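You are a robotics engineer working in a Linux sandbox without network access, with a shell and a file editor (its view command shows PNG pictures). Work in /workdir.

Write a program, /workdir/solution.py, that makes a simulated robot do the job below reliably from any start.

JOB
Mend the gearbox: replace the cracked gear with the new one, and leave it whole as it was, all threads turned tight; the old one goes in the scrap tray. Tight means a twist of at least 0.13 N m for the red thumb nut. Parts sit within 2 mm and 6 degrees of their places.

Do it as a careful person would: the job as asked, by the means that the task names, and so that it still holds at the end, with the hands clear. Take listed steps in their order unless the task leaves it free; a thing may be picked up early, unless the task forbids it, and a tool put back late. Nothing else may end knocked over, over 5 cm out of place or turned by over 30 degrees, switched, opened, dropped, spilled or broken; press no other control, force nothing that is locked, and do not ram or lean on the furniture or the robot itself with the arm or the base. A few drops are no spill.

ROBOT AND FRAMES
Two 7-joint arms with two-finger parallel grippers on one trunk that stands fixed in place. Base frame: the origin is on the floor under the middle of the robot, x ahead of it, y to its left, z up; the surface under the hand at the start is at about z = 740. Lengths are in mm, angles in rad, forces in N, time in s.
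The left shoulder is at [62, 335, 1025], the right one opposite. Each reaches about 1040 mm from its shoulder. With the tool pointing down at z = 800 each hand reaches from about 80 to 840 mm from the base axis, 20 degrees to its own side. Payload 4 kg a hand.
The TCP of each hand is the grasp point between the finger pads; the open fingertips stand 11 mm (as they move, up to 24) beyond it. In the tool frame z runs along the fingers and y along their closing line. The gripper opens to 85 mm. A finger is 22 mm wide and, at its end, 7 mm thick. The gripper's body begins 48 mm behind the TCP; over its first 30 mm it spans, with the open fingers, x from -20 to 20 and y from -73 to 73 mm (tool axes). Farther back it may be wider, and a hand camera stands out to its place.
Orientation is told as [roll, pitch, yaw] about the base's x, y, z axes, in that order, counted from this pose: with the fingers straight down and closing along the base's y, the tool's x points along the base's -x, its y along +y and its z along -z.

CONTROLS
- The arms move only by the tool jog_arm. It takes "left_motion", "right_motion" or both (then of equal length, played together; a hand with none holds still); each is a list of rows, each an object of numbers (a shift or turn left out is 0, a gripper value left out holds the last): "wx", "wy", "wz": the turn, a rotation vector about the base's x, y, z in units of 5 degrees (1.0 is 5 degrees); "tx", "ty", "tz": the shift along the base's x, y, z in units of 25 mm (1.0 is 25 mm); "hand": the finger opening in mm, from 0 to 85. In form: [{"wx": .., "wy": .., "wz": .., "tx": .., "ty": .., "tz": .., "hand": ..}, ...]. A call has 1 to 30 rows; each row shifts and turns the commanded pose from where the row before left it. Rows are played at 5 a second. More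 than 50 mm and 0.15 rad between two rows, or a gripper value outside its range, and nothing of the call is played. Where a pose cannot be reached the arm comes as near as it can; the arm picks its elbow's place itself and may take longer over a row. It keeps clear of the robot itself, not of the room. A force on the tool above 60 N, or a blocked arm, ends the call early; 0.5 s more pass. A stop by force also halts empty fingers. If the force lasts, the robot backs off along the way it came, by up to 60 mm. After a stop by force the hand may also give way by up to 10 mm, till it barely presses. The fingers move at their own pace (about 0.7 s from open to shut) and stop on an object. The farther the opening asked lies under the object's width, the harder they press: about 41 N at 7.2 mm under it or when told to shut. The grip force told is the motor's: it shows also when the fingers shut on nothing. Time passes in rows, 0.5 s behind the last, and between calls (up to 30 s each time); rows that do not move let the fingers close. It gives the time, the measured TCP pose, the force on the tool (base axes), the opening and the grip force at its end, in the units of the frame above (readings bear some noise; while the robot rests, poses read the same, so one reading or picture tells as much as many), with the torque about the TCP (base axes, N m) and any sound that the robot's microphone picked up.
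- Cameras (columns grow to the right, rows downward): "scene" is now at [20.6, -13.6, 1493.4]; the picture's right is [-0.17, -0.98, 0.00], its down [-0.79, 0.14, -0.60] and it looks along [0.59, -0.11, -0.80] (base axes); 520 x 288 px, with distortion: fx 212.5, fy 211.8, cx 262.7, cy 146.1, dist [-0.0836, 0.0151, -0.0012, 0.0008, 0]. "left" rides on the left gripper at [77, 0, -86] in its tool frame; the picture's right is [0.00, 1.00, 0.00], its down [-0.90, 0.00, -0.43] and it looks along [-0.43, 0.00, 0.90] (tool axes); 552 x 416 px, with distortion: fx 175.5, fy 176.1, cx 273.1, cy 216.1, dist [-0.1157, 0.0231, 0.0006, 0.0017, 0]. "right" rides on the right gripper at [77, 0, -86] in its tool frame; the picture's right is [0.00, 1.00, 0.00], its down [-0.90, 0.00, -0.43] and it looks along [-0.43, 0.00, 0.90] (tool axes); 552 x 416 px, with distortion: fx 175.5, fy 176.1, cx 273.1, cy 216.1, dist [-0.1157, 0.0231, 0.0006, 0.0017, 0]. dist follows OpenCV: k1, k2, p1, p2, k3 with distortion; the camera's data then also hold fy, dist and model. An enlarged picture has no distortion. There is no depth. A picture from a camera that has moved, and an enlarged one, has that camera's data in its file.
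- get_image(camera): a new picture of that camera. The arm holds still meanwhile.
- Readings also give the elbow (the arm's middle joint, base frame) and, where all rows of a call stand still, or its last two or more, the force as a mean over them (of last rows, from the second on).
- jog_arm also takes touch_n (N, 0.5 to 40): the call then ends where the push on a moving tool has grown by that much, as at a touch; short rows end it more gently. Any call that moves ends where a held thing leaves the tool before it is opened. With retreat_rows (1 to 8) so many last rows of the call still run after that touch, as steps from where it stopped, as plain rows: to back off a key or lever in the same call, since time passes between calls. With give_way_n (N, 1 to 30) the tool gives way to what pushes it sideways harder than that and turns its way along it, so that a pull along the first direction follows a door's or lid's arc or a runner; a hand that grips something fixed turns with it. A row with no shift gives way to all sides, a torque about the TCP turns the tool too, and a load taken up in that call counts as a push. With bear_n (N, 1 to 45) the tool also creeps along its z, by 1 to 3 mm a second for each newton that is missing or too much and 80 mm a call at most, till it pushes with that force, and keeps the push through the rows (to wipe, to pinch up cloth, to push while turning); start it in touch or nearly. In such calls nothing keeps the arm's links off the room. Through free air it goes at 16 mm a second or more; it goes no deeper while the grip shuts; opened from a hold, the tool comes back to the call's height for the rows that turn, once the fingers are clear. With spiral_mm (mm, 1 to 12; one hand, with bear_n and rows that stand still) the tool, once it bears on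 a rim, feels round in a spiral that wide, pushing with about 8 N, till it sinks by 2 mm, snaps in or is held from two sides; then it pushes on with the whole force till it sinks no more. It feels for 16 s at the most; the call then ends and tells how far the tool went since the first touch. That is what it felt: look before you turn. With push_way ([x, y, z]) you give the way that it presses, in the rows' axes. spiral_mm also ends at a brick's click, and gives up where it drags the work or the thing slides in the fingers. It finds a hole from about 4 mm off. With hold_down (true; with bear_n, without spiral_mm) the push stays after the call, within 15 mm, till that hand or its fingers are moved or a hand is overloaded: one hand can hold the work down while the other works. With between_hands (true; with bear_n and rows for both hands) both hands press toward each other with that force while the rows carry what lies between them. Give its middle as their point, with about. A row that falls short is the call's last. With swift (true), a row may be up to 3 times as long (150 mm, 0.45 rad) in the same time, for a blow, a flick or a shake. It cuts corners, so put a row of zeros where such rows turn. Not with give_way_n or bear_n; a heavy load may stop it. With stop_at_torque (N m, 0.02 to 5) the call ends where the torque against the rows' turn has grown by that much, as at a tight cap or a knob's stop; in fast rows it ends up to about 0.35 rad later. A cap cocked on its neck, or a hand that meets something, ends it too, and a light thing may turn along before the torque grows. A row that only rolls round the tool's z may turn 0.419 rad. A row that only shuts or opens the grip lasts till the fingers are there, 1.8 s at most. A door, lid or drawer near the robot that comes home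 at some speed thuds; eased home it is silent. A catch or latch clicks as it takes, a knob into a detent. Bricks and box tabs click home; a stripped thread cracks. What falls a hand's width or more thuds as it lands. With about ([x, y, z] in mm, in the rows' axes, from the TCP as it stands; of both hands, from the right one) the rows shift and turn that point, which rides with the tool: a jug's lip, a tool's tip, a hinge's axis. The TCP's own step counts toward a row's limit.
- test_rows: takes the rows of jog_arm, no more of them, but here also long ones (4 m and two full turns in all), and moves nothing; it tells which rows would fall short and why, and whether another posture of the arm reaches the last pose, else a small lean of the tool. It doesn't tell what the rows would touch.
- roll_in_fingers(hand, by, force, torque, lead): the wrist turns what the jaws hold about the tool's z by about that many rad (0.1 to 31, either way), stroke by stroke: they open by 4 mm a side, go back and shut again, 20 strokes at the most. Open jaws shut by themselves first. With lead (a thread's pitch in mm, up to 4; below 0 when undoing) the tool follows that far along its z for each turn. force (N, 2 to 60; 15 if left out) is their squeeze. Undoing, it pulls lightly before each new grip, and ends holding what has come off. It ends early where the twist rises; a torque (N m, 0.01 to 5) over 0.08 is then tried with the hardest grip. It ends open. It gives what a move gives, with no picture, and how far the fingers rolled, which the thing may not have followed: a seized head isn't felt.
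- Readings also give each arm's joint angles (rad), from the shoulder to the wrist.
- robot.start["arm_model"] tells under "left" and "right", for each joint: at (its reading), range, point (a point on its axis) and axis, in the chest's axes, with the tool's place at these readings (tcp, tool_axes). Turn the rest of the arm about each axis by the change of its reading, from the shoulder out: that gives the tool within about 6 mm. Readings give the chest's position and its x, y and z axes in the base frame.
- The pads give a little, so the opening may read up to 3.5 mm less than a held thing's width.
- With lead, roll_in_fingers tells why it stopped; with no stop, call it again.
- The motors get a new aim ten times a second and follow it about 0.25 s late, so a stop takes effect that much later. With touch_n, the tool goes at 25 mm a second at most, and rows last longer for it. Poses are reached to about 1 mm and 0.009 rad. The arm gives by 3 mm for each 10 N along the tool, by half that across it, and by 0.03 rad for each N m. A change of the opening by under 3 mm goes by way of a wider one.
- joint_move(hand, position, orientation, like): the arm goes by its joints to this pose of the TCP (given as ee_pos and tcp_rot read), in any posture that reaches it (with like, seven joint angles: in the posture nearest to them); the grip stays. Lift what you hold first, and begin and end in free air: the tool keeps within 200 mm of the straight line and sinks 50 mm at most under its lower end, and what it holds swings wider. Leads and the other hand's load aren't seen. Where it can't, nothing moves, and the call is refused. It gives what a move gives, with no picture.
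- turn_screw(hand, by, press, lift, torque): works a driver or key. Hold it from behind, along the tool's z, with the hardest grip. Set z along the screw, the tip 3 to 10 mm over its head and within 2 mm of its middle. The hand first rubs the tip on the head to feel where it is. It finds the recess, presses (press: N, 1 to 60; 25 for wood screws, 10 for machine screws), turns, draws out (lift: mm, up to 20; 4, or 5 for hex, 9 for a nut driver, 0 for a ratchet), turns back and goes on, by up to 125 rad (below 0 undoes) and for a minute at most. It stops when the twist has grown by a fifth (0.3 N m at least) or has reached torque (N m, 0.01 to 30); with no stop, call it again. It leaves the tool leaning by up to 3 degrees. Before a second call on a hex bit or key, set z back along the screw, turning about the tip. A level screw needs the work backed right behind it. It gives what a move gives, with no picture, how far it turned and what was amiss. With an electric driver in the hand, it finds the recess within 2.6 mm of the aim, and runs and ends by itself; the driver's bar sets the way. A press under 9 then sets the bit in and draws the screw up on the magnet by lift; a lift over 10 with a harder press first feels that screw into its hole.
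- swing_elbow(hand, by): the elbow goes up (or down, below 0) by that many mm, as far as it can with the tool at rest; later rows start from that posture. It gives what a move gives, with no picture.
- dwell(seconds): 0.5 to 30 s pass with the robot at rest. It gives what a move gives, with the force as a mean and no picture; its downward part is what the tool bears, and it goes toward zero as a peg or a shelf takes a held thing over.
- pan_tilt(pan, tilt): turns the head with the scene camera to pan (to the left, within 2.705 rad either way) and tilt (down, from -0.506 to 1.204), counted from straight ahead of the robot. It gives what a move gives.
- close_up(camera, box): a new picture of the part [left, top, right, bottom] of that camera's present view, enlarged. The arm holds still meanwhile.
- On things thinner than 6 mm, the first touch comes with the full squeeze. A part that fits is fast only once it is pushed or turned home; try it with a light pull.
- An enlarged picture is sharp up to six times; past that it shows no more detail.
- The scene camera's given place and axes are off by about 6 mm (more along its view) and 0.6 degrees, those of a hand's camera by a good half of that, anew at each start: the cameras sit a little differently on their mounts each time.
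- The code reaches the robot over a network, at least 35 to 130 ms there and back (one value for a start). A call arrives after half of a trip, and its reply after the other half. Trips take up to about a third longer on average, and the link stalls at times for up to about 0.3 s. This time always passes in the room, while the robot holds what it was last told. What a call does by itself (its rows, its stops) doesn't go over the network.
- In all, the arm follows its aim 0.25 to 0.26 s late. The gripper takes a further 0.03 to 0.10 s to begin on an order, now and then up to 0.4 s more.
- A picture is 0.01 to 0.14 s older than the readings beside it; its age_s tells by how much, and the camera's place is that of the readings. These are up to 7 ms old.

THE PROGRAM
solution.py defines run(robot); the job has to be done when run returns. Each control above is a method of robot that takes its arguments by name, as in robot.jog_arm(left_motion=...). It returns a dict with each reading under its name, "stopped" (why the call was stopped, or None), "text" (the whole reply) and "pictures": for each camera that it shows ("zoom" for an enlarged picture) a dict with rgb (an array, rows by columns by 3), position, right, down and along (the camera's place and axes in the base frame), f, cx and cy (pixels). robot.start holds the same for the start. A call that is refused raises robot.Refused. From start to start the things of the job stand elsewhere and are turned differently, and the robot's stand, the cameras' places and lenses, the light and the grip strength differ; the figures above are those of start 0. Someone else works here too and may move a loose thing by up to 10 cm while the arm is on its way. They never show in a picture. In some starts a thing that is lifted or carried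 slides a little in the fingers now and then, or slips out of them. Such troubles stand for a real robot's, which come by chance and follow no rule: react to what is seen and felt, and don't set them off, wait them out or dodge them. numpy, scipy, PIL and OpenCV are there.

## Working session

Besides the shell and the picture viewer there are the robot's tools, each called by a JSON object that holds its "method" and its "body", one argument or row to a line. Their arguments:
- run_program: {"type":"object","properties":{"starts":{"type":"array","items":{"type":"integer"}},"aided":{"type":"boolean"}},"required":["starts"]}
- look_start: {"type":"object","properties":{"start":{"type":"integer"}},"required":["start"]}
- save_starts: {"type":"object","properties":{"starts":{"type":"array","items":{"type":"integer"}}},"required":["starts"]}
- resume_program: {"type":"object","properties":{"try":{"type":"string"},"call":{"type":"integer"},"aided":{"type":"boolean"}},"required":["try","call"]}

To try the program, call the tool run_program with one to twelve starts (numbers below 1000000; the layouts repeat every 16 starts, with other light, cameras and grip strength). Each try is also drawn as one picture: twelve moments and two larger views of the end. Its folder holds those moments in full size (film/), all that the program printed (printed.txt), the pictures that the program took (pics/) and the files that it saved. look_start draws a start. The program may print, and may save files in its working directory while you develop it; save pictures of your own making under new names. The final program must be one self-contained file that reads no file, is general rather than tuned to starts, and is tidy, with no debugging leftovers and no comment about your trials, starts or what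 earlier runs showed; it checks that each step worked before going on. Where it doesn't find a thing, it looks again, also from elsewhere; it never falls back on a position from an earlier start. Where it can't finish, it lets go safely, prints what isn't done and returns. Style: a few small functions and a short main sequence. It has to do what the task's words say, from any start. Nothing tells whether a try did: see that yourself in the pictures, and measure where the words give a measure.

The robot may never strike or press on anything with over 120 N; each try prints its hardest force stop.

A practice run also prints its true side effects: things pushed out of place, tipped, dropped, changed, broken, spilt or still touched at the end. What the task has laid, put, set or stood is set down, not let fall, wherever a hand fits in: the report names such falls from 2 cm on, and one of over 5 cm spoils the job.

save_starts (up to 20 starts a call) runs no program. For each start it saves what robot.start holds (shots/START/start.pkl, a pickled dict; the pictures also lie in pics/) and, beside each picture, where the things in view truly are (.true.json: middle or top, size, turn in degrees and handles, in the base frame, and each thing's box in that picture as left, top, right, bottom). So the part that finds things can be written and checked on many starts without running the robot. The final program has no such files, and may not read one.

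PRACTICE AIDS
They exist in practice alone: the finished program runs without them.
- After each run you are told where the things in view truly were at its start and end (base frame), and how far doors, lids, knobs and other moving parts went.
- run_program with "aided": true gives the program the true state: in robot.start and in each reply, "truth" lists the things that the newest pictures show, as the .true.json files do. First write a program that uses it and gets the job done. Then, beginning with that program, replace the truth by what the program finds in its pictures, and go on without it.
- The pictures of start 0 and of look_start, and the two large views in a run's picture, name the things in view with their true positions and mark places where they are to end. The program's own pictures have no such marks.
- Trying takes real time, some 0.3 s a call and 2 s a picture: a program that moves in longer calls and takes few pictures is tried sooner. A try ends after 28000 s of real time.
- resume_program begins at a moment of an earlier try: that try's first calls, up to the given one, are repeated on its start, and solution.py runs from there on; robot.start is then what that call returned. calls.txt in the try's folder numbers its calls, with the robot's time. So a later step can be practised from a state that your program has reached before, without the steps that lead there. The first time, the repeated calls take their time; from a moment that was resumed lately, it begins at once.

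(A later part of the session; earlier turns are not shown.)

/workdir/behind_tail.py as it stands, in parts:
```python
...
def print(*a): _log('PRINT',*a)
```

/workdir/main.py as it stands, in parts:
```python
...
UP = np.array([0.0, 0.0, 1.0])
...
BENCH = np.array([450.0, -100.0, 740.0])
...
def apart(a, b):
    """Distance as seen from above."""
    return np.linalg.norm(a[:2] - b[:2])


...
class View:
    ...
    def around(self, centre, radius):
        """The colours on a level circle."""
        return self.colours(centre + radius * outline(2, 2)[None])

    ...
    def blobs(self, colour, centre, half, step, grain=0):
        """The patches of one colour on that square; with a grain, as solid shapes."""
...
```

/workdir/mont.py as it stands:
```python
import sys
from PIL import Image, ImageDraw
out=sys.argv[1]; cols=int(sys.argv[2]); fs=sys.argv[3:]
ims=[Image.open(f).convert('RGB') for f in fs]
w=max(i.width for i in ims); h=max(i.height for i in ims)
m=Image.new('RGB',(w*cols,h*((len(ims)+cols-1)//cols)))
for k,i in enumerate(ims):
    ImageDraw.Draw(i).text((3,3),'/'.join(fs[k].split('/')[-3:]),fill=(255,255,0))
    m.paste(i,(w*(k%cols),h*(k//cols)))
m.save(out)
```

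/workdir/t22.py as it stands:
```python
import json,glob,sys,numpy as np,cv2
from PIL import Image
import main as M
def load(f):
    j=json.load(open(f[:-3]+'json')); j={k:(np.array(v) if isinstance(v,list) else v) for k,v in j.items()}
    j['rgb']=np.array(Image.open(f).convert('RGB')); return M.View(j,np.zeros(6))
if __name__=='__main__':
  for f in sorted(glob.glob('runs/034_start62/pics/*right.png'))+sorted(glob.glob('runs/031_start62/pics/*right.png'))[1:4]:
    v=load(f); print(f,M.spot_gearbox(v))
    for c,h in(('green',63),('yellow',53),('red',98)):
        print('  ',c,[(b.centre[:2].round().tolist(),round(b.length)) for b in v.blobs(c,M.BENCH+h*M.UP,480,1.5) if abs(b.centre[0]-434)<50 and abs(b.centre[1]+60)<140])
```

{"method": "run_program", "body": {
  "starts": [96,97,98,99,100,101,102,103,104,105,106,107]
}}

```text
start 96: the program ran to its end; ended at 623 s after 186 calls; force stops 0; side effects: none; picture: runs/054_start96/film.png
truly, at the start (base frame, mm): white gear middle [584.0, -26.0, 799.0], turned -90.0 degrees; new gear middle [476.0, -207.0, 749.0], turned 113.0 degrees; green gear middle [584.0, -102.0, 808.0], turned -90.0 degrees; bridge bar middle [584.0, -60.0, 826.0], turned -90.0 degrees; red thumb nut middle [584.0, 42.0, 836.0], turned -90.0 degrees; red thumb nut middle [584.0, -162.0, 836.0], turned -90.0 degrees; cracked gear middle [584.0, -64.0, 794.0], turned -90.0 degrees; scrap tray top [609.0, -295.0, 744.0], turned -94.0 degrees; scrap tray middle [609.0, -295.0, 754.0], turned -94.0 degrees; motor pinion middle [584.0, 12.0, 781.0], turned to 0.0 degrees (shut 0.0, open 360.0)
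truly, at the end (base frame, mm): white gear middle [584.0, -26.0, 799.0], turned -90.0 degrees; new gear middle [476.0, -207.0, 749.0], turned 113.0 degrees; green gear middle [584.0, -102.0, 808.0], turned -90.0 degrees; bridge bar middle [584.0, -60.0, 826.0], turned -90.0 degrees; red thumb nut middle [584.0, 42.0, 836.0], turned -90.0 degrees; red thumb nut middle [584.0, -162.0, 836.0], turned -90.0 degrees; cracked gear middle [584.0, -64.0, 794.0], turned -90.0 degrees; scrap tray top [609.0, -295.0, 744.0], turned -94.0 degrees; motor pinion middle [584.0, 12.0, 781.0], turned to 0.0 degrees (shut 0.0, open 360.0); black lead middle [441.0, 412.0, 743.0]; black plug middle [550.0, 457.0, 745.0], turned -90.0 degrees; blue lead middle [442.0, 572.0, 743.0]; black plug middle [550.0, 367.0, 745.0], turned -90.0 degrees; blue plug middle [550.0, 527.0, 745.0], turned -90.0 degrees; scrap tray middle [609.0, -295.0, 754.0], turned -94.0 degrees
truly, parts that move: motor pinion turns from 0 (shut) to 360 (open) degrees: 0 at the start, 0 to 0 on the way, 0 at the end
the gearbox is not in sight
the gearbox is not in sight
the gearbox is not in sight
the gearbox is not in sight
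the gearbox is not in sight
the gearbox is not in sight
the gearbox is not in sight
the gearbox is not in sight
the gearbox is not in sight
the gearbox is not in sight
the gearbox is not in sight
the gearbox is not in sight
Stopped: the gearbox is not in sight. Not done:
  find gearbox
  take off thumb nut
  take off thumb nut
  take off bar
  take off sleeve
  take off green gear
  scrap cracked gear
  put on new gear
  put on green gear
  put on sleeve
  put on bar
  put on thumb nut
  put on thumb nut

start 97: the program ran to its end; ended at 984 s after 449 calls; force stops 0; side effects: none; picture: runs/054_start97/film.png
truly, at the start (base frame, mm): white gear middle [484.0, -76.0, 799.0], turned -90.0 degrees; new gear middle [351.0, -194.0, 749.0], turned 71.0 degrees; green gear middle [484.0, -152.0, 808.0], turned -90.0 degrees; bridge bar middle [484.0, -110.0, 826.0], turned -90.0 degrees; red thumb nut middle [484.0, -8.0, 836.0], turned -90.0 degrees; red thumb nut middle [484.0, -212.0, 836.0], turned -90.0 degrees; cracked gear middle [484.0, -114.0, 794.0], turned -90.0 degrees; scrap tray top [433.0, -376.0, 744.0], turned -65.0 degrees; scrap tray middle [433.0, -376.0, 754.0], turned -65.0 degrees; motor pinion middle [484.0, -38.0, 781.0], turned to 0.0 degrees (shut 0.0, open 360.0); gearbox leaflet middle [724.0, -53.0, 873.0], turned -70.0 degrees
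truly, at the end (base frame, mm): white gear middle [484.0, -76.0, 799.0], turned -89.0 degrees; new gear middle [484.0, -114.0, 794.0], turned 75.0 degrees; green gear middle [484.0, -152.0, 808.0], turned -84.0 degrees; bridge bar middle [484.0, -110.0, 826.0], turned -90.0 degrees; red thumb nut middle [484.0, -8.0, 836.0], turned -108.0 degrees; red thumb nut middle [484.0, -212.0, 836.0], turned -60.0 degrees; cracked gear middle [434.0, -377.0, 753.0], turned -89.0 degrees; scrap tray top [433.0, -376.0, 744.0], turned -65.0 degrees; motor pinion middle [484.0, -38.0, 781.0], turned to 0.0 degrees (shut 0.0, open 360.0); gearbox leaflet middle [724.0, -53.0, 873.0], turned -70.0 degrees; black plug middle [450.0, 407.0, 745.0], turned -90.0 degrees; black lead middle [341.0, 362.0, 743.0]; blue plug middle [450.0, 477.0, 745.0], turned -90.0 degrees; blue lead middle [342.0, 522.0, 743.0]; black plug middle [450.0, 317.0, 745.0], turned -90.0 degrees; motor stand middle [599.0, 397.0, 806.0], turned -90.0 degrees
truly, parts that move: motor pinion turns from 0 (shut) to 360 (open) degrees: 0 at the start, 0 to 0 on the way, 0 at the end
the fingers missed the thumb nut
The gearbox is mended and the cracked gear lies in the scrap tray.

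start 98: the program ran to its end; ended at 1065 s after 475 calls; force stops 0; side effects: none; picture: runs/054_start98/film.png
truly, at the start (base frame, mm): white gear middle [484.0, -26.0, 799.0], turned -90.0 degrees; new gear middle [363.0, -300.0, 749.0], turned 60.0 degrees; green gear middle [484.0, -103.0, 808.0], turned -90.0 degrees; bridge bar middle [484.0, -60.0, 826.0], turned -90.0 degrees; red thumb nut middle [484.0, 42.0, 836.0], turned -90.0 degrees; red thumb nut middle [484.0, -162.0, 836.0], turned -90.0 degrees; cracked gear middle [484.0, -64.0, 794.0], turned -90.0 degrees; scrap tray top [509.0, -295.0, 744.0], turned -94.0 degrees; motor pinion middle [484.0, 12.0, 781.0], turned to 0.0 degrees (shut 0.0, open 360.0); gearbox leaflet middle [638.0, 68.0, 873.0], turned -89.0 degrees; scrap tray middle [509.0, -295.0, 754.0], turned -94.0 degrees; black plug middle [450.0, 367.0, 745.0], turned -90.0 degrees; black lead middle [342.0, 412.0, 743.0]
truly, at the end (base frame, mm): white gear middle [484.0, -26.0, 799.0], turned -79.0 degrees; new gear middle [484.0, -64.0, 794.0], turned 55.0 degrees; green gear middle [484.0, -102.0, 808.0], turned -86.0 degrees; bridge bar middle [485.0, -61.0, 826.0], turned -90.0 degrees; red thumb nut middle [484.0, 42.0, 836.0], turned -47.0 degrees; red thumb nut middle [484.0, -162.0, 836.0], turned -48.0 degrees; cracked gear middle [509.0, -297.0, 753.0], turned -90.0 degrees; scrap tray top [509.0, -295.0, 744.0], turned -94.0 degrees; motor pinion middle [484.0, 12.0, 781.0], turned to -23.0 degrees (shut 0.0, open 360.0); gearbox leaflet middle [638.0, 68.0, 873.0], turned -89.0 degrees; black lead middle [342.0, 412.0, 743.0]; black plug middle [450.0, 457.0, 745.0], turned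 -90.0 degrees; black plug middle [450.0, 367.0, 745.0], turned -90.0 degrees; scrap tray middle [509.0, -295.0, 754.0], turned -94.0 degrees; blue plug middle [450.0, 527.0, 745.0], turned -90.0 degrees; motor stand middle [599.0, 447.0, 806.0], turned -90.0 degrees
truly, parts that move: motor pinion turns from 0 (shut) to 360 (open) degrees: 0 at the start, -23 to 0 on the way, -23 at the end
the fingers missed the sleeve
the sleeve needs a fresh grip
The gearbox is mended and the cracked gear lies in the scrap tray.

start 99: the program ran to its end; ended at 962 s after 427 calls; force stops 0; side effects: none; picture: runs/054_start99/film.png
truly, at the start (base frame, mm): white gear middle [484.0, -26.0, 799.0], turned -90.0 degrees; new gear middle [408.0, -56.0, 749.0], turned -11.0 degrees; green gear middle [484.0, -103.0, 808.0], turned -90.0 degrees; bridge bar middle [484.0, -60.0, 826.0], turned -90.0 degrees; red thumb nut middle [484.0, 42.0, 836.0], turned -90.0 degrees; red thumb nut middle [484.0, -162.0, 836.0], turned -90.0 degrees; cracked gear middle [484.0, -64.0, 794.0], turned -90.0 degrees; scrap tray top [323.0, -337.0, 744.0], turned -56.0 degrees; motor pinion middle [484.0, 12.0, 781.0], turned to 0.0 degrees (shut 0.0, open 360.0); scrap tray middle [323.0, -337.0, 754.0], turned -56.0 degrees; black plug middle [450.0, 367.0, 745.0], turned -90.0 degrees; gearbox leaflet middle [765.0, -173.0, 873.0], turned -87.0 degrees
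truly, at the end (base frame, mm): white gear middle [484.0, -26.0, 799.0], turned -98.0 degrees; new gear middle [484.0, -64.0, 794.0], turned -30.0 degrees; green gear middle [484.0, -102.0, 808.0], turned -90.0 degrees; bridge bar middle [484.0, -60.0, 826.0], turned -90.0 degrees; red thumb nut middle [484.0, 42.0, 836.0], turned -57.0 degrees; red thumb nut middle [484.0, -162.0, 836.0], turned -63.0 degrees; cracked gear middle [323.0, -336.0, 753.0], turned -90.0 degrees; scrap tray top [323.0, -337.0, 744.0], turned -56.0 degrees; motor pinion middle [484.0, 12.0, 781.0], turned to 12.6 degrees (shut 0.0, open 360.0); black lead middle [342.0, 412.0, 743.0]; black plug middle [450.0, 457.0, 745.0], turned -90.0 degrees; black plug middle [450.0, 367.0, 745.0], turned -90.0 degrees; blue plug middle [450.0, 527.0, 745.0], turned -90.0 degrees; motor stand middle [599.0, 447.0, 806.0], turned -90.0 degrees; blue lead middle [342.0, 572.0, 743.0]; gearbox leaflet middle [765.0, -173.0, 873.0], turned -87.0 degrees
truly, parts that move: motor pinion turns from 0 (shut) to 360 (open) degrees: 0 at the start, 0 to 12.6 on the way, 12.6 at the end
The gearbox is mended and the cracked gear lies in the scrap tray.

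start 100: the program ran to its end; ended at 1008 s after 454 calls; force stops 0; side effects: none; picture: runs/054_start100/film.png
truly, at the start (base frame, mm): white gear middle [484.0, -76.0, 799.0], turned -90.0 degrees; new gear middle [285.0, -353.0, 749.0], turned -80.0 degrees; green gear middle [484.0, -153.0, 808.0], turned -90.0 degrees; bridge bar middle [484.0, -110.0, 826.0], turned -90.0 degrees; red thumb nut middle [484.0, -8.0, 836.0], turned -90.0 degrees; red thumb nut middle [484.0, -212.0, 836.0], turned -90.0 degrees; cracked gear middle [484.0, -114.0, 794.0], turned -90.0 degrees; scrap tray top [359.0, -188.0, 744.0], turned -53.0 degrees; motor pinion middle [484.0, -38.0, 781.0], turned to 0.0 degrees (shut 0.0, open 360.0); scrap tray middle [359.0, -188.0, 754.0], turned -53.0 degrees; gearbox leaflet middle [665.0, -182.0, 873.0], turned -88.0 degrees; black plug middle [450.0, 317.0, 745.0], turned -90.0 degrees
truly, at the end (base frame, mm): white gear middle [484.0, -76.0, 799.0], turned -90.0 degrees; new gear middle [484.0, -114.0, 794.0], turned -33.0 degrees; green gear middle [484.0, -153.0, 808.0], turned -90.0 degrees; bridge bar middle [485.0, -111.0, 826.0], turned -90.0 degrees; red thumb nut middle [484.0, -8.0, 836.0], turned -51.0 degrees; red thumb nut middle [484.0, -212.0, 836.0], turned -31.0 degrees; cracked gear middle [359.0, -187.0, 753.0], turned -90.0 degrees; scrap tray top [359.0, -188.0, 744.0], turned -53.0 degrees; motor pinion middle [484.0, -38.0, 781.0], turned to 0.0 degrees (shut 0.0, open 360.0); scrap tray middle [359.0, -188.0, 754.0], turned -53.0 degrees; gearbox leaflet middle [665.0, -182.0, 873.0], turned -88.0 degrees; black plug middle [450.0, 407.0, 745.0], turned -90.0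 degrees; black lead middle [342.0, 362.0, 743.0]; blue plug middle [450.0, 477.0, 745.0], turned -90.0 degrees; blue lead middle [342.0, 522.0, 743.0]; black plug middle [450.0, 317.0, 745.0], turned -90.0 degrees
truly, parts that move: motor pinion turns from 0 (shut) to 360 (open) degrees: 0 at the start, 0 to 0 on the way, 0 at the end
the new gear needs a fresh grip
The gearbox is mended and the cracked gear lies in the scrap tray.

start 101: the program ran to its end; ended at 941 s after 419 calls; force stops 0; side effects: none; picture: runs/054_start101/film.png
truly, at the start (base frame, mm): white gear middle [584.0, -26.0, 799.0], turned -90.0 degrees; new gear middle [460.0, -314.0, 749.0], turned 75.0 degrees; green gear middle [584.0, -102.0, 808.0], turned -90.0 degrees; bridge bar middle [584.0, -60.0, 826.0], turned -90.0 degrees; red thumb nut middle [584.0, 42.0, 836.0], turned -90.0 degrees; red thumb nut middle [584.0, -162.0, 836.0], turned -90.0 degrees; cracked gear middle [584.0, -64.0, 794.0], turned -90.0 degrees; scrap tray top [584.0, -267.0, 744.0], turned -165.0 degrees; motor pinion middle [584.0, 12.0, 781.0], turned to 0.0 degrees (shut 0.0, open 360.0); scrap tray middle [584.0, -267.0, 754.0], turned -165.0 degrees
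truly, at the end (base frame, mm): white gear middle [584.0, -26.0, 799.0], turned -90.0 degrees; new gear middle [584.0, -64.0, 794.0], turned 75.0 degrees; green gear middle [584.0, -102.0, 808.0], turned -96.0 degrees; bridge bar middle [584.0, -59.0, 826.0], turned -90.0 degrees; red thumb nut middle [584.0, 42.0, 836.0], turned -48.0 degrees; red thumb nut middle [584.0, -162.0, 836.0], turned -49.0 degrees; cracked gear middle [584.0, -266.0, 753.0], turned -90.0 degrees; scrap tray top [584.0, -267.0, 744.0], turned -165.0 degrees; motor pinion middle [584.0, 12.0, 781.0], turned to 0.0 degrees (shut 0.0, open 360.0); black lead middle [441.0, 412.0, 743.0]; scrap tray middle [584.0, -267.0, 754.0], turned -165.0 degrees; black plug middle [550.0, 457.0, 745.0], turned -90.0 degrees; blue lead middle [442.0, 572.0, 743.0]; black plug middle [550.0, 367.0, 745.0], turned -90.0 degrees; blue plug middle [550.0, 527.0, 745.0], turned -90.0 degrees
truly, parts that move: motor pinion turns from 0 (shut) to 360 (open) degrees: 0 at the start, 0 to 0 on the way, 0 at the end
The gearbox is mended and the cracked gear lies in the scrap tray.

start 102: the program ran to its end; ended at 963 s after 425 calls; force stops 0; side effects: none; picture: runs/054_start102/film.png
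truly, at the start (base frame, mm): white gear middle [534.0, -26.0, 799.0], turned -90.0 degrees; new gear middle [506.0, -279.0, 749.0], turned 77.0 degrees; green gear middle [534.0, -102.0, 808.0], turned -90.0 degrees; bridge bar middle [534.0, -60.0, 826.0], turned -90.0 degrees; red thumb nut middle [534.0, 42.0, 836.0], turned -90.0 degrees; red thumb nut middle [534.0, -162.0, 836.0], turned -90.0 degrees; cracked gear middle [534.0, -64.0, 794.0], turned -90.0 degrees; scrap tray top [385.0, -234.0, 744.0], turned -7.0 degrees; motor pinion middle [534.0, 12.0, 781.0], turned to 0.0 degrees (shut 0.0, open 360.0); scrap tray middle [385.0, -234.0, 754.0], turned -7.0 degrees; black plug middle [500.0, 367.0, 745.0], turned -90.0 degrees; gearbox leaflet middle [842.0, -128.0, 873.0], turned -90.0 degrees
truly, at the end (base frame, mm): white gear middle [534.0, -26.0, 799.0], turned -83.0 degrees; new gear middle [534.0, -64.0, 794.0], turned 72.0 degrees; green gear middle [534.0, -102.0, 808.0], turned -96.0 degrees; bridge bar middle [534.0, -60.0, 826.0], turned -90.0 degrees; red thumb nut middle [534.0, 42.0, 836.0], turned -51.0 degrees; red thumb nut middle [534.0, -162.0, 836.0], turned -49.0 degrees; cracked gear middle [385.0, -234.0, 753.0], turned -90.0 degrees; scrap tray top [385.0, -234.0, 744.0], turned -7.0 degrees; motor pinion middle [534.0, 12.0, 781.0], turned to -12.1 degrees (shut 0.0, open 360.0); scrap tray middle [385.0, -234.0, 754.0], turned -7.0 degrees; black lead middle [391.0, 412.0, 743.0]; black plug middle [500.0, 457.0, 745.0], turned -90.0 degrees; black plug middle [500.0, 367.0, 745.0], turned -90.0 degrees; blue plug middle [500.0, 527.0, 745.0], turned -90.0 degrees; blue lead middle [392.0, 572.0, 743.0]; motor stand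 middle [649.0, 447.0, 806.0], turned -90.0 degrees
truly, parts that move: motor pinion turns from 0 (shut) to 360 (open) degrees: 0 at the start, -12.1 to 0 on the way, -12.1 at the end
The gearbox is mended and the cracked gear lies in the scrap tray.

start 103: the program ran to its end; ended at 1005 s after 473 calls; force stops 0; side effects: none; picture: runs/054_start103/film.png
truly, at the start (base frame, mm): white gear middle [484.0, -26.0, 799.0], turned -90.0 degrees; new gear middle [442.0, -345.0, 749.0], turned -67.0 degrees; green gear middle [484.0, -103.0, 808.0], turned -90.0 degrees; bridge bar middle [484.0, -60.0, 826.0], turned -90.0 degrees; red thumb nut middle [484.0, 42.0, 836.0], turned -90.0 degrees; red thumb nut middle [484.0, -162.0, 836.0], turned -90.0 degrees; cracked gear middle [484.0, -64.0, 794.0], turned -90.0 degrees; scrap tray top [379.0, -123.0, 744.0], turned -160.0 degrees; motor pinion middle [484.0, 12.0, 781.0], turned to 0.0 degrees (shut 0.0, open 360.0); gearbox leaflet middle [702.0, 42.0, 873.0], turned -91.0 degrees; scrap tray middle [379.0, -123.0, 754.0], turned -160.0 degrees; black plug middle [450.0, 367.0, 745.0], turned -90.0 degrees
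truly, at the end (base frame, mm): white gear middle [484.0, -26.0, 799.0], turned -89.0 degrees; new gear middle [484.0, -64.0, 794.0], turned -64.0 degrees; green gear middle [484.0, -103.0, 808.0], turned -91.0 degrees; bridge bar middle [484.0, -61.0, 826.0], turned -90.0 degrees; red thumb nut middle [484.0, 42.0, 836.0], turned -50.0 degrees; red thumb nut middle [484.0, -162.0, 836.0], turned -50.0 degrees; cracked gear middle [378.0, -124.0, 753.0], turned -90.0 degrees; scrap tray top [379.0, -123.0, 744.0], turned -160.0 degrees; motor pinion middle [484.0, 12.0, 781.0], turned to 0.0 degrees (shut 0.0, open 360.0); scrap tray middle [379.0, -123.0, 754.0], turned -160.0 degrees; gearbox leaflet middle [702.0, 42.0, 873.0], turned -91.0 degrees; black lead middle [342.0, 412.0, 743.0]; black plug middle [450.0, 457.0, 745.0], turned -90.0 degrees; black plug middle [450.0, 367.0, 745.0], turned -90.0 degrees; blue plug middle [450.0, 527.0, 745.0], turned -90.0 degrees; motor stand middle [599.0, 447.0, 806.0], turned -90.0 degrees
truly, parts that move: motor pinion turns from 0 (shut) to 360 (open) degrees: 0 at the start, 0 to 0 on the way, 0 at the end
the fingers missed the sleeve
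The gearbox is mended and the cracked gear lies in the scrap tray.

start 104: the program ran to its end; ended at 964 s after 423 calls; force stops 0; side effects: none; picture: runs/054_start104/film.png
truly, at the start (base frame, mm): white gear middle [434.0, -76.0, 799.0], turned -90.0 degrees; new gear middle [370.0, -380.0, 749.0], turned -151.0 degrees; green gear middle [434.0, -153.0, 808.0], turned -90.0 degrees; bridge bar middle [434.0, -110.0, 826.0], turned -90.0 degrees; red thumb nut middle [434.0, -8.0, 836.0], turned -90.0 degrees; red thumb nut middle [434.0, -212.0, 836.0], turned -90.0 degrees; cracked gear middle [434.0, -114.0, 794.0], turned -90.0 degrees; scrap tray top [291.0, -192.0, 744.0], turned -117.0 degrees; motor pinion middle [434.0, -38.0, 781.0], turned to 0.0 degrees (shut 0.0, open 360.0); black plug middle [400.0, 317.0, 745.0], turned -90.0 degrees; scrap tray middle [291.0, -192.0, 754.0], turned -117.0 degrees; gearbox leaflet middle [725.0, -153.0, 873.0], turned -95.0 degrees; motor stand middle [549.0, 397.0, 806.0], turned -90.0 degrees; black lead middle [292.0, 362.0, 743.0]; black plug middle [400.0, 407.0, 745.0], turned -90.0 degrees
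truly, at the end (base frame, mm): white gear middle [434.0, -76.0, 800.0], turned -89.0 degrees; new gear middle [434.0, -114.0, 794.0], turned -146.0 degrees; green gear middle [434.0, -152.0, 808.0], turned -80.0 degrees; bridge bar middle [434.0, -109.0, 826.0], turned -90.0 degrees; red thumb nut middle [434.0, -8.0, 836.0], turned -46.0 degrees; red thumb nut middle [434.0, -212.0, 836.0], turned -63.0 degrees; cracked gear middle [290.0, -192.0, 753.0], turned -90.0 degrees; scrap tray top [291.0, -192.0, 744.0], turned -117.0 degrees; motor pinion middle [434.0, -38.0, 781.0], turned to 0.0 degrees (shut 0.0, open 360.0); scrap tray middle [291.0, -192.0, 754.0], turned -117.0 degrees; black plug middle [400.0, 407.0, 745.0], turned -90.0 degrees; blue plug middle [400.0, 477.0, 745.0], turned -90.0 degrees; motor stand middle [549.0, 397.0, 806.0], turned -90.0 degrees; gearbox leaflet middle [725.0, -153.0, 873.0], turned -95.0 degrees; black plug middle [400.0, 317.0, 745.0], turned -90.0 degrees; black lead middle [292.0, 362.0, 743.0]
truly, parts that move: motor pinion turns from 0 (shut) to 360 (open) degrees: 0 at the start, 0 to 0 on the way, 0 at the end
The gearbox is mended and the cracked gear lies in the scrap tray.

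start 105: the program ran to its end; ended at 1063 s after 488 calls; force stops 0; side effects: none; picture: runs/054_start105/film.png
truly, at the start (base frame, mm): white gear middle [484.0, -26.0, 799.0], turned -90.0 degrees; new gear middle [313.0, -275.0, 749.0], turned 164.0 degrees; green gear middle [484.0, -102.0, 808.0], turned -90.0 degrees; bridge bar middle [484.0, -60.0, 826.0], turned -90.0 degrees; red thumb nut middle [484.0, 42.0, 836.0], turned -90.0 degrees; red thumb nut middle [484.0, -162.0, 836.0], turned -90.0 degrees; cracked gear middle [484.0, -64.0, 794.0], turned -90.0 degrees; scrap tray top [483.0, -282.0, 744.0], turned -84.0 degrees; motor pinion middle [484.0, 12.0, 781.0], turned to 0.0 degrees (shut 0.0, open 360.0); scrap tray middle [483.0, -282.0, 754.0], turned -84.0 degrees; gearbox leaflet middle [707.0, -140.0, 873.0], turned -80.0 degrees; black plug middle [450.0, 367.0, 745.0], turned -90.0 degrees; black lead middle [341.0, 412.0, 743.0]
truly, at the end (base frame, mm): white gear middle [484.0, -26.0, 799.0], turned -98.0 degrees; new gear middle [484.0, -64.0, 794.0], turned 165.0 degrees; green gear middle [484.0, -102.0, 808.0], turned -84.0 degrees; bridge bar middle [484.0, -59.0, 826.0], turned -90.0 degrees; red thumb nut middle [484.0, 42.0, 836.0], turned -55.0 degrees; red thumb nut middle [484.0, -162.0, 836.0], turned -48.0 degrees; cracked gear middle [484.0, -283.0, 753.0], turned -90.0 degrees; scrap tray top [483.0, -282.0, 744.0], turned -84.0 degrees; motor pinion middle [484.0, 12.0, 781.0], turned to 12.4 degrees (shut 0.0, open 360.0); gearbox leaflet middle [707.0, -140.0, 873.0], turned -80.0 degrees; black lead middle [341.0, 412.0, 743.0]; black plug middle [450.0, 457.0, 745.0],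 turned -90.0 degrees; scrap tray middle [483.0, -282.0, 754.0], turned -84.0 degrees; black plug middle [450.0, 367.0, 745.0], turned -90.0 degrees; blue plug middle [450.0, 527.0, 745.0], turned -90.0 degrees; motor stand middle [599.0, 447.0, 806.0], turned -90.0 degrees
truly, parts that move: motor pinion turns from 0 (shut) to 360 (open) degrees: 0 at the start, 0 to 12.4 on the way, 12.4 at the end
the new gear slipped out of the fingers
the fingers missed the new gear
the bar slipped out of the fingers
the fingers missed the bar
The gearbox is mended and the cracked gear lies in the scrap tray.

start 106: the program ran to its end; ended at 1010 s after 468 calls; force stops 0; side effects: none; picture: runs/054_start106/film.png
truly, at the start (base frame, mm): white gear middle [534.0, -76.0, 799.0], turned -90.0 degrees; new gear middle [508.0, -370.0, 749.0], turned -103.0 degrees; green gear middle [534.0, -152.0, 808.0], turned -90.0 degrees; bridge bar middle [534.0, -110.0, 826.0], turned -90.0 degrees; red thumb nut middle [534.0, -8.0, 836.0], turned -90.0 degrees; red thumb nut middle [534.0, -212.0, 836.0], turned -90.0 degrees; cracked gear middle [534.0, -114.0, 794.0], turned -90.0 degrees; scrap tray top [354.0, -212.0, 744.0], turned -91.0 degrees; scrap tray middle [354.0, -212.0, 754.0], turned -91.0 degrees; motor pinion middle [534.0, -38.0, 781.0], turned to 0.0 degrees (shut 0.0, open 360.0)
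truly, at the end (base frame, mm): white gear middle [534.0, -76.0, 799.0], turned -93.0 degrees; new gear middle [534.0, -114.0, 794.0], turned -100.0 degrees; green gear middle [534.0, -153.0, 808.0], turned -86.0 degrees; bridge bar middle [534.0, -110.0, 826.0], turned -90.0 degrees; red thumb nut middle [534.0, -8.0, 836.0], turned -47.0 degrees; red thumb nut middle [534.0, -212.0, 836.0], turned -55.0 degrees; cracked gear middle [355.0, -211.0, 753.0], turned -90.0 degrees; scrap tray top [354.0, -212.0, 744.0], turned -91.0 degrees; motor pinion middle [534.0, -38.0, 781.0], turned to 2.3 degrees (shut 0.0, open 360.0); scrap tray middle [354.0, -212.0, 754.0], turned -91.0 degrees; black lead middle [391.0, 362.0, 743.0]; blue lead middle [392.0, 522.0, 743.0]; black plug middle [500.0, 407.0, 745.0], turned -90.0 degrees; blue plug middle [500.0, 477.0, 745.0], turned -90.0 degrees; black plug middle [500.0, 317.0, 745.0], turned -90.0 degrees; blue plug middle [500.0, 567.0, 745.0], turned -90.0 degrees
truly, parts that move: motor pinion turns from 0 (shut) to 360 (open) degrees: 0 at the start, 0 to 2.3 on the way, 2.3 at the end
the fingers missed the thumb nut
The gearbox is mended and the cracked gear lies in the scrap tray.

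start 107: the program ran to its end; ended at 1002 s after 444 calls; force stops 0; side effects: none; picture: runs/054_start107/film.png
truly, at the start (base frame, mm): white gear middle [434.0, -26.0, 799.0], turned -90.0 degrees; new gear middle [273.0, -76.0, 749.0], turned -135.0 degrees; green gear middle [434.0, -102.0, 808.0], turned -90.0 degrees; bridge bar middle [434.0, -60.0, 826.0], turned -90.0 degrees; red thumb nut middle [434.0, 42.0, 836.0], turned -90.0 degrees; red thumb nut middle [434.0, -162.0, 836.0], turned -90.0 degrees; cracked gear middle [434.0, -64.0, 794.0], turned -90.0 degrees; scrap tray top [383.0, -305.0, 744.0], turned 44.0 degrees; gearbox leaflet middle [634.0, 22.0, 873.0], turned -91.0 degrees; motor pinion middle [434.0, 12.0, 781.0], turned to 0.0 degrees (shut 0.0, open 360.0); scrap tray middle [383.0, -305.0, 754.0], turned 44.0 degrees
truly, at the end (base frame, mm): white gear middle [434.0, -26.0, 799.0], turned -88.0 degrees; new gear middle [434.0, -64.0, 794.0], turned -133.0 degrees; green gear middle [434.0, -103.0, 808.0], turned -83.0 degrees; bridge bar middle [434.0, -60.0, 826.0], turned -90.0 degrees; red thumb nut middle [434.0, 42.0, 836.0], turned -49.0 degrees; red thumb nut middle [434.0, -162.0, 836.0], turned -56.0 degrees; cracked gear middle [383.0, -305.0, 753.0], turned -90.0 degrees; scrap tray top [383.0, -305.0, 744.0], turned 44.0 degrees; motor pinion middle [434.0, 12.0, 781.0], turned to -0.9 degrees (shut 0.0, open 360.0); gearbox leaflet middle [634.0, 22.0, 873.0], turned -91.0 degrees; black plug middle [400.0, 457.0, 745.0], turned -90.0 degrees; black plug middle [400.0, 367.0, 745.0], turned -90.0 degrees; motor stand middle [549.0, 447.0, 806.0], turned -90.0 degrees; black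 lead middle [291.0, 412.0, 743.0]; blue plug middle [400.0, 527.0, 745.0], turned -90.0 degrees; scrap tray middle [383.0, -305.0, 754.0], turned 44.0 degrees
truly, parts that move: motor pinion turns from 0 (shut) to 360 (open) degrees: 0 at the start, -0.9 to 0 on the way, -0.9 at the end
The gearbox is mended and the cracked gear lies in the scrap tray.
```

```bash
cd /workdir && cmp main.py solution.py; python3 mont.py m1.png 3 $(ls runs/054_start96/pics/*right.png | sed -n 2,7p) && cat > t35.py <<'EOF'
from t27 import *
V=[load(f) for f in sorted(glob.glob('runs/054_start96/pics/*right.png'))[1:8]]
for name,col,h,p in (('nutR','red',98,(584,-162)),('nutL','red',98,(584,42)),('green','green',63,(584,-102)),('yel','yellow',53,(584,-64))):
    p=np.array([*p,740.+h])
    print(name,[[(round(apart(b.centre,p)),round(b.length)) for b in v.blobs(col,BENCH+h*UP,480,1.5) if apart(b.centre,p)<max(40,b.length*.7)] for v in V])
    print('   hsv',[cv2.cvtColor(np.median(v.around(p,5 if col=='red' else 20),1)[None].astype(np.float32)+3,cv2.COLOR_RGB2HSV)[0,0].round(2).astype(float).round(2).tolist() for v in V[:4]])
EOF
python3 t35.py | tail -8 | cut -c1-260; cut -c1-200 t26.py | head -30
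```

```text
nutR [[(5, 26), (29, 21)], [(7, 29)], [], [(2, 23)], [(6, 28)], [(7, 31)], [(7, 26)]]
   hsv [[3.74, 0.81, 194.09], [6.46, 0.67, 134.5], [0.0, 0.0, 3.0], [5.14, 0.67, 247.51]]
nutL [[(8, 24)], [(12, 35)], [(5, 24)], [(6, 22)], [(10, 31)], [], [(10, 32)]]
   hsv [[5.81, 0.61, 125.94], [6.97, 0.74, 100.51], [4.4, 0.77, 208.7], [8.64, 0.51, 178.03]]
green [[(13, 41)], [(12, 44)], [(14, 48)], [(16, 24)], [(10, 45)], [(10, 48)], [(16, 32)]]
   hsv [[106.52, 0.41, 127.32], [107.66, 0.44, 134.65], [112.7, 0.45, 142.5], [52.31, 0.15, 245.06]]
yel [[(30, 118), (438, 728)], [(332, 538), (33, 114), (427, 890)], [(30, 132)], [(26, 40), (17, 45), (416, 772)], [(13, 231), (433, 759)], [(54, 242), (429, 870)], [(303, 553), (28, 36), (18, 64), (418, 884)]]
   hsv [[31.84, 0.68, 180.26], [48.44, 0.61, 116.55], [31.65, 0.77, 201.0], [40.82, 0.15, 257.29]]
from ds import *
from main import *
import time
src=open('t25.py').read(); exec(src[src.index('def cands'):src.index('for s,p in S')])
S=pickle.load(open('surveys.pkl','rb'))
from collections import Counter
res=Counter();errs=[];fm=Counter();tm=Counter();tt=0
for s,p in S.items():
  for n in sorted({3,len(p)}):
    V=[View(x,np.zeros(6)) for x in p[:n]]; t=time.process_time(); r=spot_gearbox(V); tt=max(tt,time.process_time()-t)
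    ok=lambda c:np.hypot(*(c[0][:2]-TRUE[s%16]))<25 and c[1][1]>0.98
    k='none' if r is None else 'ok' if ok(r) else 'WRONG'; res[n,k]+=1
    if k!='ok': print(s,n,k,end='; ')
    else: errs.append((np.hypot(*(r[0][:2]-TRUE[s%16])),abs(r[1][0])))
    C=list(cands(V)); fm[n,int(max([min(c[2]) for c in C if not ok(c)],default=0))]+=1; tm[n,int(max([min(c[2]) for c in C if ok(c)],default=0))]+=1
print('\n',res,'\nmax err',np.max(errs,0),'\nfalse votes',sorted(fm.items()),'\ntrue votes',sorted(tm.items()),'cpu',tt)
```

View /workdir/m1.png

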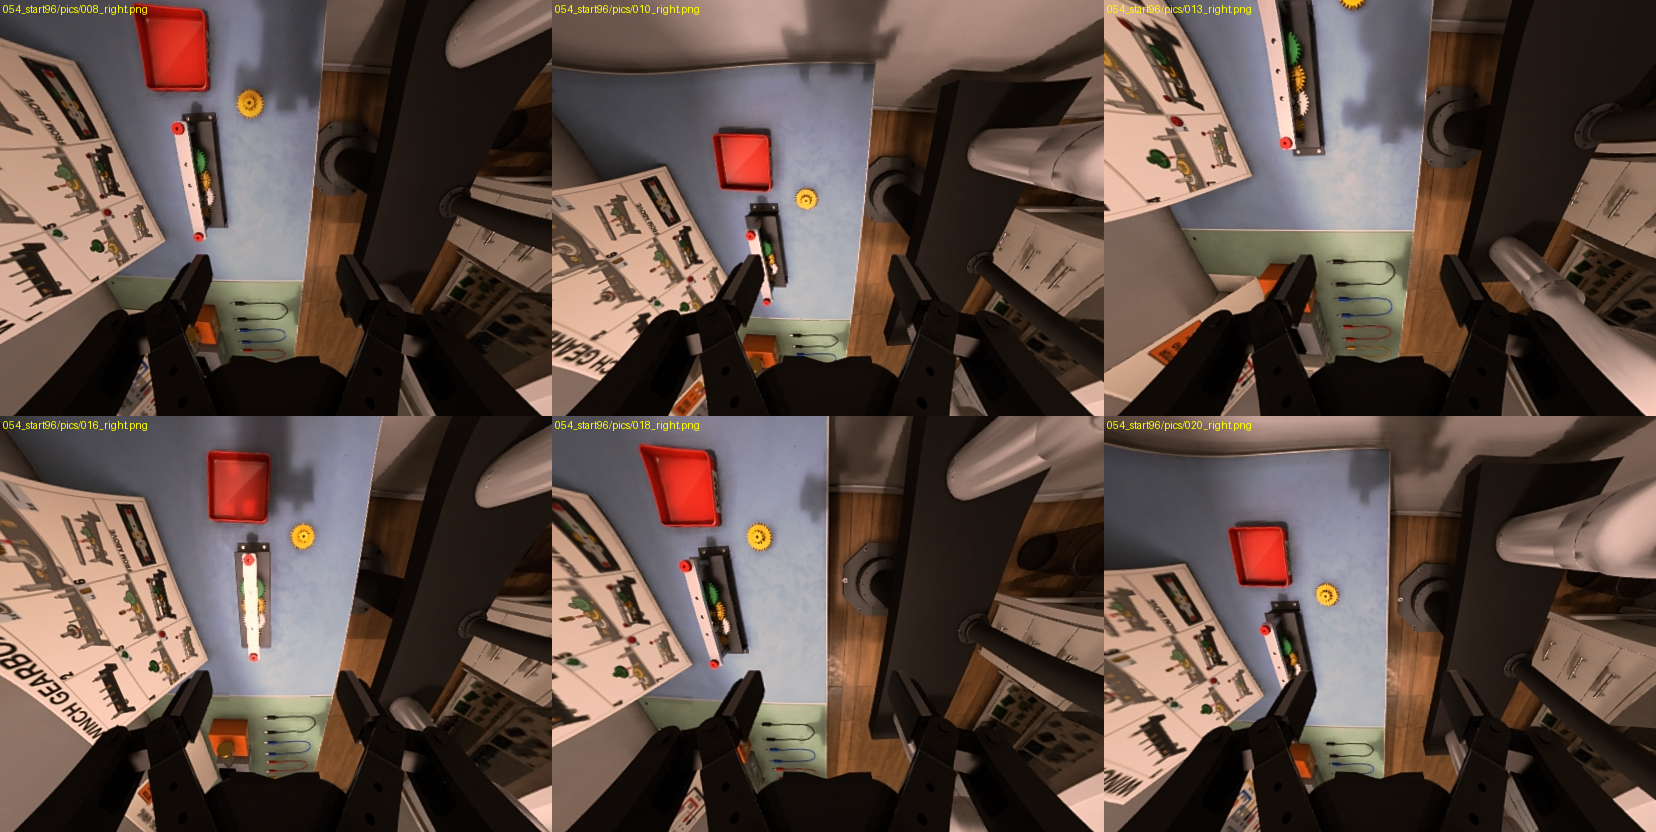

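```bash
cd /workdir; cmp main.py solution.py && echo same; wc -l main.py; grep -n "^def \|^class \|    def " main.py; sed -n 1,140p main.py
```

```text
same
979 main.py
60:class Mishap(Exception):
65:class Part:
84:    def small(self):
88:    def awry(self):
92:    def span(self):
97:    def opening(self):
101:    def tipping(self):
108:def heading(angle):
112:def at_height(point, z):
116:def apart(a, b):
121:def attitude(yaw, lean=0.0):
125:def outline(length, breadth, angle=0.0):
135:def colour_mask(rgb, colour):
146:def morph(mask, operation, size):
151:def contours(mask):
155:def solid(mask, grain):
161:def ring(radius):
169:class View:
172:    def __init__(self, picture, mount):
178:    def project(self, points):
187:    def colours(self, points):
191:    def around(self, centre, radius):
195:    def plan(self, centre, half, step):
201:    def blobs(self, colour, centre, half, step, grain=0):
216:    def lifted(self, blob, length):
221:    def circles(self, centre, half, radius, tint=(1, 1, 1)):
236:def spot_gearbox(views):
241:    def patches(colour, height, most):
245:    def votes(seen, place, within):
259:def shaft_holes(view, middle, axis):
268:def solve_mount(sightings, middle, axis):
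270:    def misses(guess):
282:def spot_bar(view, bar, middle):
294:def spot_bar_on_edge(view, bar, middle):
309:def spot_gears(view, gear, top):
311:    def face_up(blob):
316:    def worn(blob):
326:def spot_shapes(view, part, top):
328:    def misfit(blob):
336:def spot_bores(view, nut, top):
338:    def in_nut(centre):
347:def row(shift=(0, 0, 0), turn=(0, 0, 0)):
352:def spin(angle, step=0.25):
358:def tcp_for(part, place, yaw, lean=0.0):
366:def crowding(obstacles, part, place, yaw, lean=0.0):
374:class Hand:
377:    def __init__(self, robot):
384:    def position(self):
388:    def rotation(self):
392:    def yaw(self):
398:    def lean(self):
401:    def holds(self, part):
405:    def play(self, rows, **options):
417:    def turns_to(self, yaw, lean):
422:    def go(self, position, yaw=None, lean=None, step=40, **options):
430:    def follow(self, positions, yaw):
438:    def can_go(self, positions, yaw, lean):
444:    def settle(self, position, yaw, lean=0.0):
454:    def lower(self, position, step=5, **pose):
459:    def tug(self, rows):
468:    def grip(self, opening):
472:    def look(self, centre, half):
483:    def survey(self, lookouts):
492:def take_up_posture(hand):
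505:class Job:
508:    def __init__(self, robot):
524:    def seat(self, part):
527:    def local(self, points):
531:    def over(self, point):
534:    def rise(self, level=TRAVEL):
547:    def carry(self, part, goal, yaw, lean=0.0):
549:        def level(point):
563:    def attempt(self, step, *parts):
574:    def free_hand(self):
591:    def find_gearbox(self):
606:    def calibrate(self, middle, axis):
621:    def nut_top(self, nut):
629:    def map_bench(self, views):
649:    def candidates(self, part, views):
663:    def guesses(self, part):
671:    def locate(self, part):
676:    def close_in(self, part, guess):
678:        def room(point):
699:    def sight(self, part, top, yaw):
713:    def peek(self, part):
731:    def obstacles(self, part):
740:    def way_in(self, part, place, yaw, lean):
746:    def choose(self, part, options):
748:        def total(option):
762:    def grips(self, part, place):
764:        def cost(yaw, lean):
775:    def free_spots(self, part):
790:    def rake(self, spot, shift):
799:    def lay_out(self, bar):
812:    def grasp(self, part):
835:    def take(self, part):
839:    def set_down(self, part, place, yaw, lean):
849:    def park(self, part):
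859:    def slide_on(self, part):
878:    def regrip(self, nut, yaw, turned):
886:    def unscrew(self, nut):
896:    def start_thread(self, nut):
914:    def screw_on(self, nut):
937:    def take_off(self, part):
941:    def scrap(self, gear):
950:    def put_on(self, part):
962:def run(robot):
"""Mend the gearbox: strip it, scrap the cracked gear, fit the new one and build it up again.

The right arm does the work and its hand camera does the seeing. Lengths are in mm, angles in rad.
A part's place is the middle of its underside. The hand's yaw is 0 with its fingers closing along y;
its lean turns it about that closing line, with the wrist going away from the camera.
"""
from collections import namedtuple
from dataclasses import dataclass
from itertools import permutations, product

import cv2
import numpy as np
from scipy.optimize import least_squares
from scipy.spatial import cKDTree
from scipy.spatial.transform import Rotation

UP = np.array([0.0, 0.0, 1.0])

# The robot.
SHOULDER = np.array([62.0, -335.0, 1025.0])
WRIST, FINGERTIP, CAMERA = 309.0, 24.3, 77.0    # from the TCP
FOLDED_ARM = 256.0                              # the wrist comes no nearer to the shoulder
ROOMY = np.array([450.0, 30.0, 0.0])            # short of this, a hand that leans inward swings the elbow out
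ELBOW_UP = [0.2, 0.2, 0.0, 1.5, 0.0, 1.45, -1.8]
ACROSS = np.pi / 2                              # the yaw at which the fingers close along x
ASLANT = 2.6                                    # a yaw at which the camera stands out ahead of the hand
SLIDE = 5.0                                     # a held part may have slid this far in the fingers
LEFT_REST = np.array([380.0, 420.0, 1120.0])
# The fingers, their links, the gripper, the wrist and the camera, as boxes that reach back to the arm:
# the middle and half the size along x, half the size along the closing line, and the front end.
HAND_BOXES = np.array([[0, 13, 9, -24], [0, 17, 30, 14], [0, 22, 54, 32], [0, 44, 34, 76], [-72, 32, 18, 62]])

# The bench, and heights over it.
BENCH = np.array([450.0, -100.0, 740.0])
LOOKOUTS = [(430, -70, 1060), (430, -270, 1060), (430, 110, 1060)]
OTHER_LOOKOUTS = [(540, -100, 1090), (340, -100, 1060), (360, -220, 1060), (520, -300, 1090)]
SHAFT_TOP, BAR_TOP, TRAY_FLOOR = 88.0, 90.7, 4.0
TRAVEL = 150.0                                  # of the empty hand
OVER_GEARBOX, OVER_PARTS = 114.0, 42.0          # of a carried part

# The gearbox: along its bar from the middle, aside from that toward the robot, and up from the bench.
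STUD = 102.0
SHAFTS = np.array([-42.6, -4.4, 33.8])
DECK = np.array([116.0, 36.0, 35.0])            # the top corner of the plate, which stands on legs
# The outlines of what stays on it, as (along, length, breadth, height): the deck, the white gear, the posts.
FIXTURES = [(0, 236, 77, 29), (0, 236, 77, 36), (SHAFTS[2], 55, 55, 45),
            *((along, 12, 12, height) for along in (-STUD, *SHAFTS, STUD) for height in (60, 90))]

# The thumb nuts.
LOW_YAW, STROKE = 0.55, 2.4
THREAD = 34.0                   # a nut that is home has turned in at least this far
TIGHT = 0.28                    # N m

HUES = {'red': (0, 18), 'yellow': (42, 25), 'green': (130, 35)}
OBLONG = 1.25                   # a round part that looks more oblong than this is not lying flat

Blob = namedtuple('Blob', 'centre length breadth angle')


class Mishap(Exception):
    """A step did not work."""


@dataclass(eq=False)
class Part:
    name: str
    colour: str
    length: float
    breadth: float
    rim: float                  # height of its outline as seen from above
    height: float
    width: float = 0.0          # between the fingers
    reach: float = 0.0          # height at which the fingertips end
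    along: float = 0.0          # its seat, along the bar
    level: float = 0.0          # its seat, over the bench
    worn: bool = False
    seated: bool = True         # it is to be felt for on its seat first
    place: np.ndarray = None    # where it was last seen, put or lost
    angle: float = ACROSS       # of its length; of its bore if it is toppled
    toppled: bool = False       # it lies on its side
    inverted: bool = False      # it lies upside down

    @property
    def small(self):
        return self.length < 25

    @property
    def awry(self):
        return self.toppled or self.inverted

    @property
    def span(self):
        """Between the fingers now: what lies awry is held across its outline."""
        return self.breadth - 1 if self.awry else self.width

    @property
    def opening(self):
        return self.span + 14

    @property
    def tipping(self):
        """The leans at which it is best taken and set down. They differ if it has to be tipped over."""
        if not self.awry:
            return 0.0, 0.0
        return (-0.42, 1.15) if self.small else (0.0 if self.toppled else -0.6, 1.4)


def heading(angle):
    return np.array([np.cos(angle), np.sin(angle), 0.0])


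def at_height(point, z):
    return np.array([point[0], point[1], z])


def apart(a, b):
    """Distance as seen from above."""
    return np.linalg.norm(a[:2] - b[:2])


def attitude(yaw, lean=0.0):
    return Rotation.from_euler('ZY', [yaw, lean])


def outline(length, breadth, angle=0.0):
    """Points round a level shape. The small things of the job are round and the large ones square."""
    points = np.array([heading(turn) for turn in np.arange(72) * np.pi / 36])
    if length > 100:
        points /= np.abs(points).max(1, keepdims=True)
    return attitude(angle).apply(points * [length / 2, breadth / 2, 0])


# ---------------------------------------------------------------- seeing

def colour_mask(rgb, colour):
    rgb = np.maximum(rgb, 0) + 3
    hue, saturation, value = cv2.split(cv2.cvtColor(rgb, cv2.COLOR_RGB2HSV))
    if colour in HUES:
        middle, spread = HUES[colour]
        return (np.abs((hue - middle + 180) % 360 - 180) < spread) & (saturation > 0.33)
```

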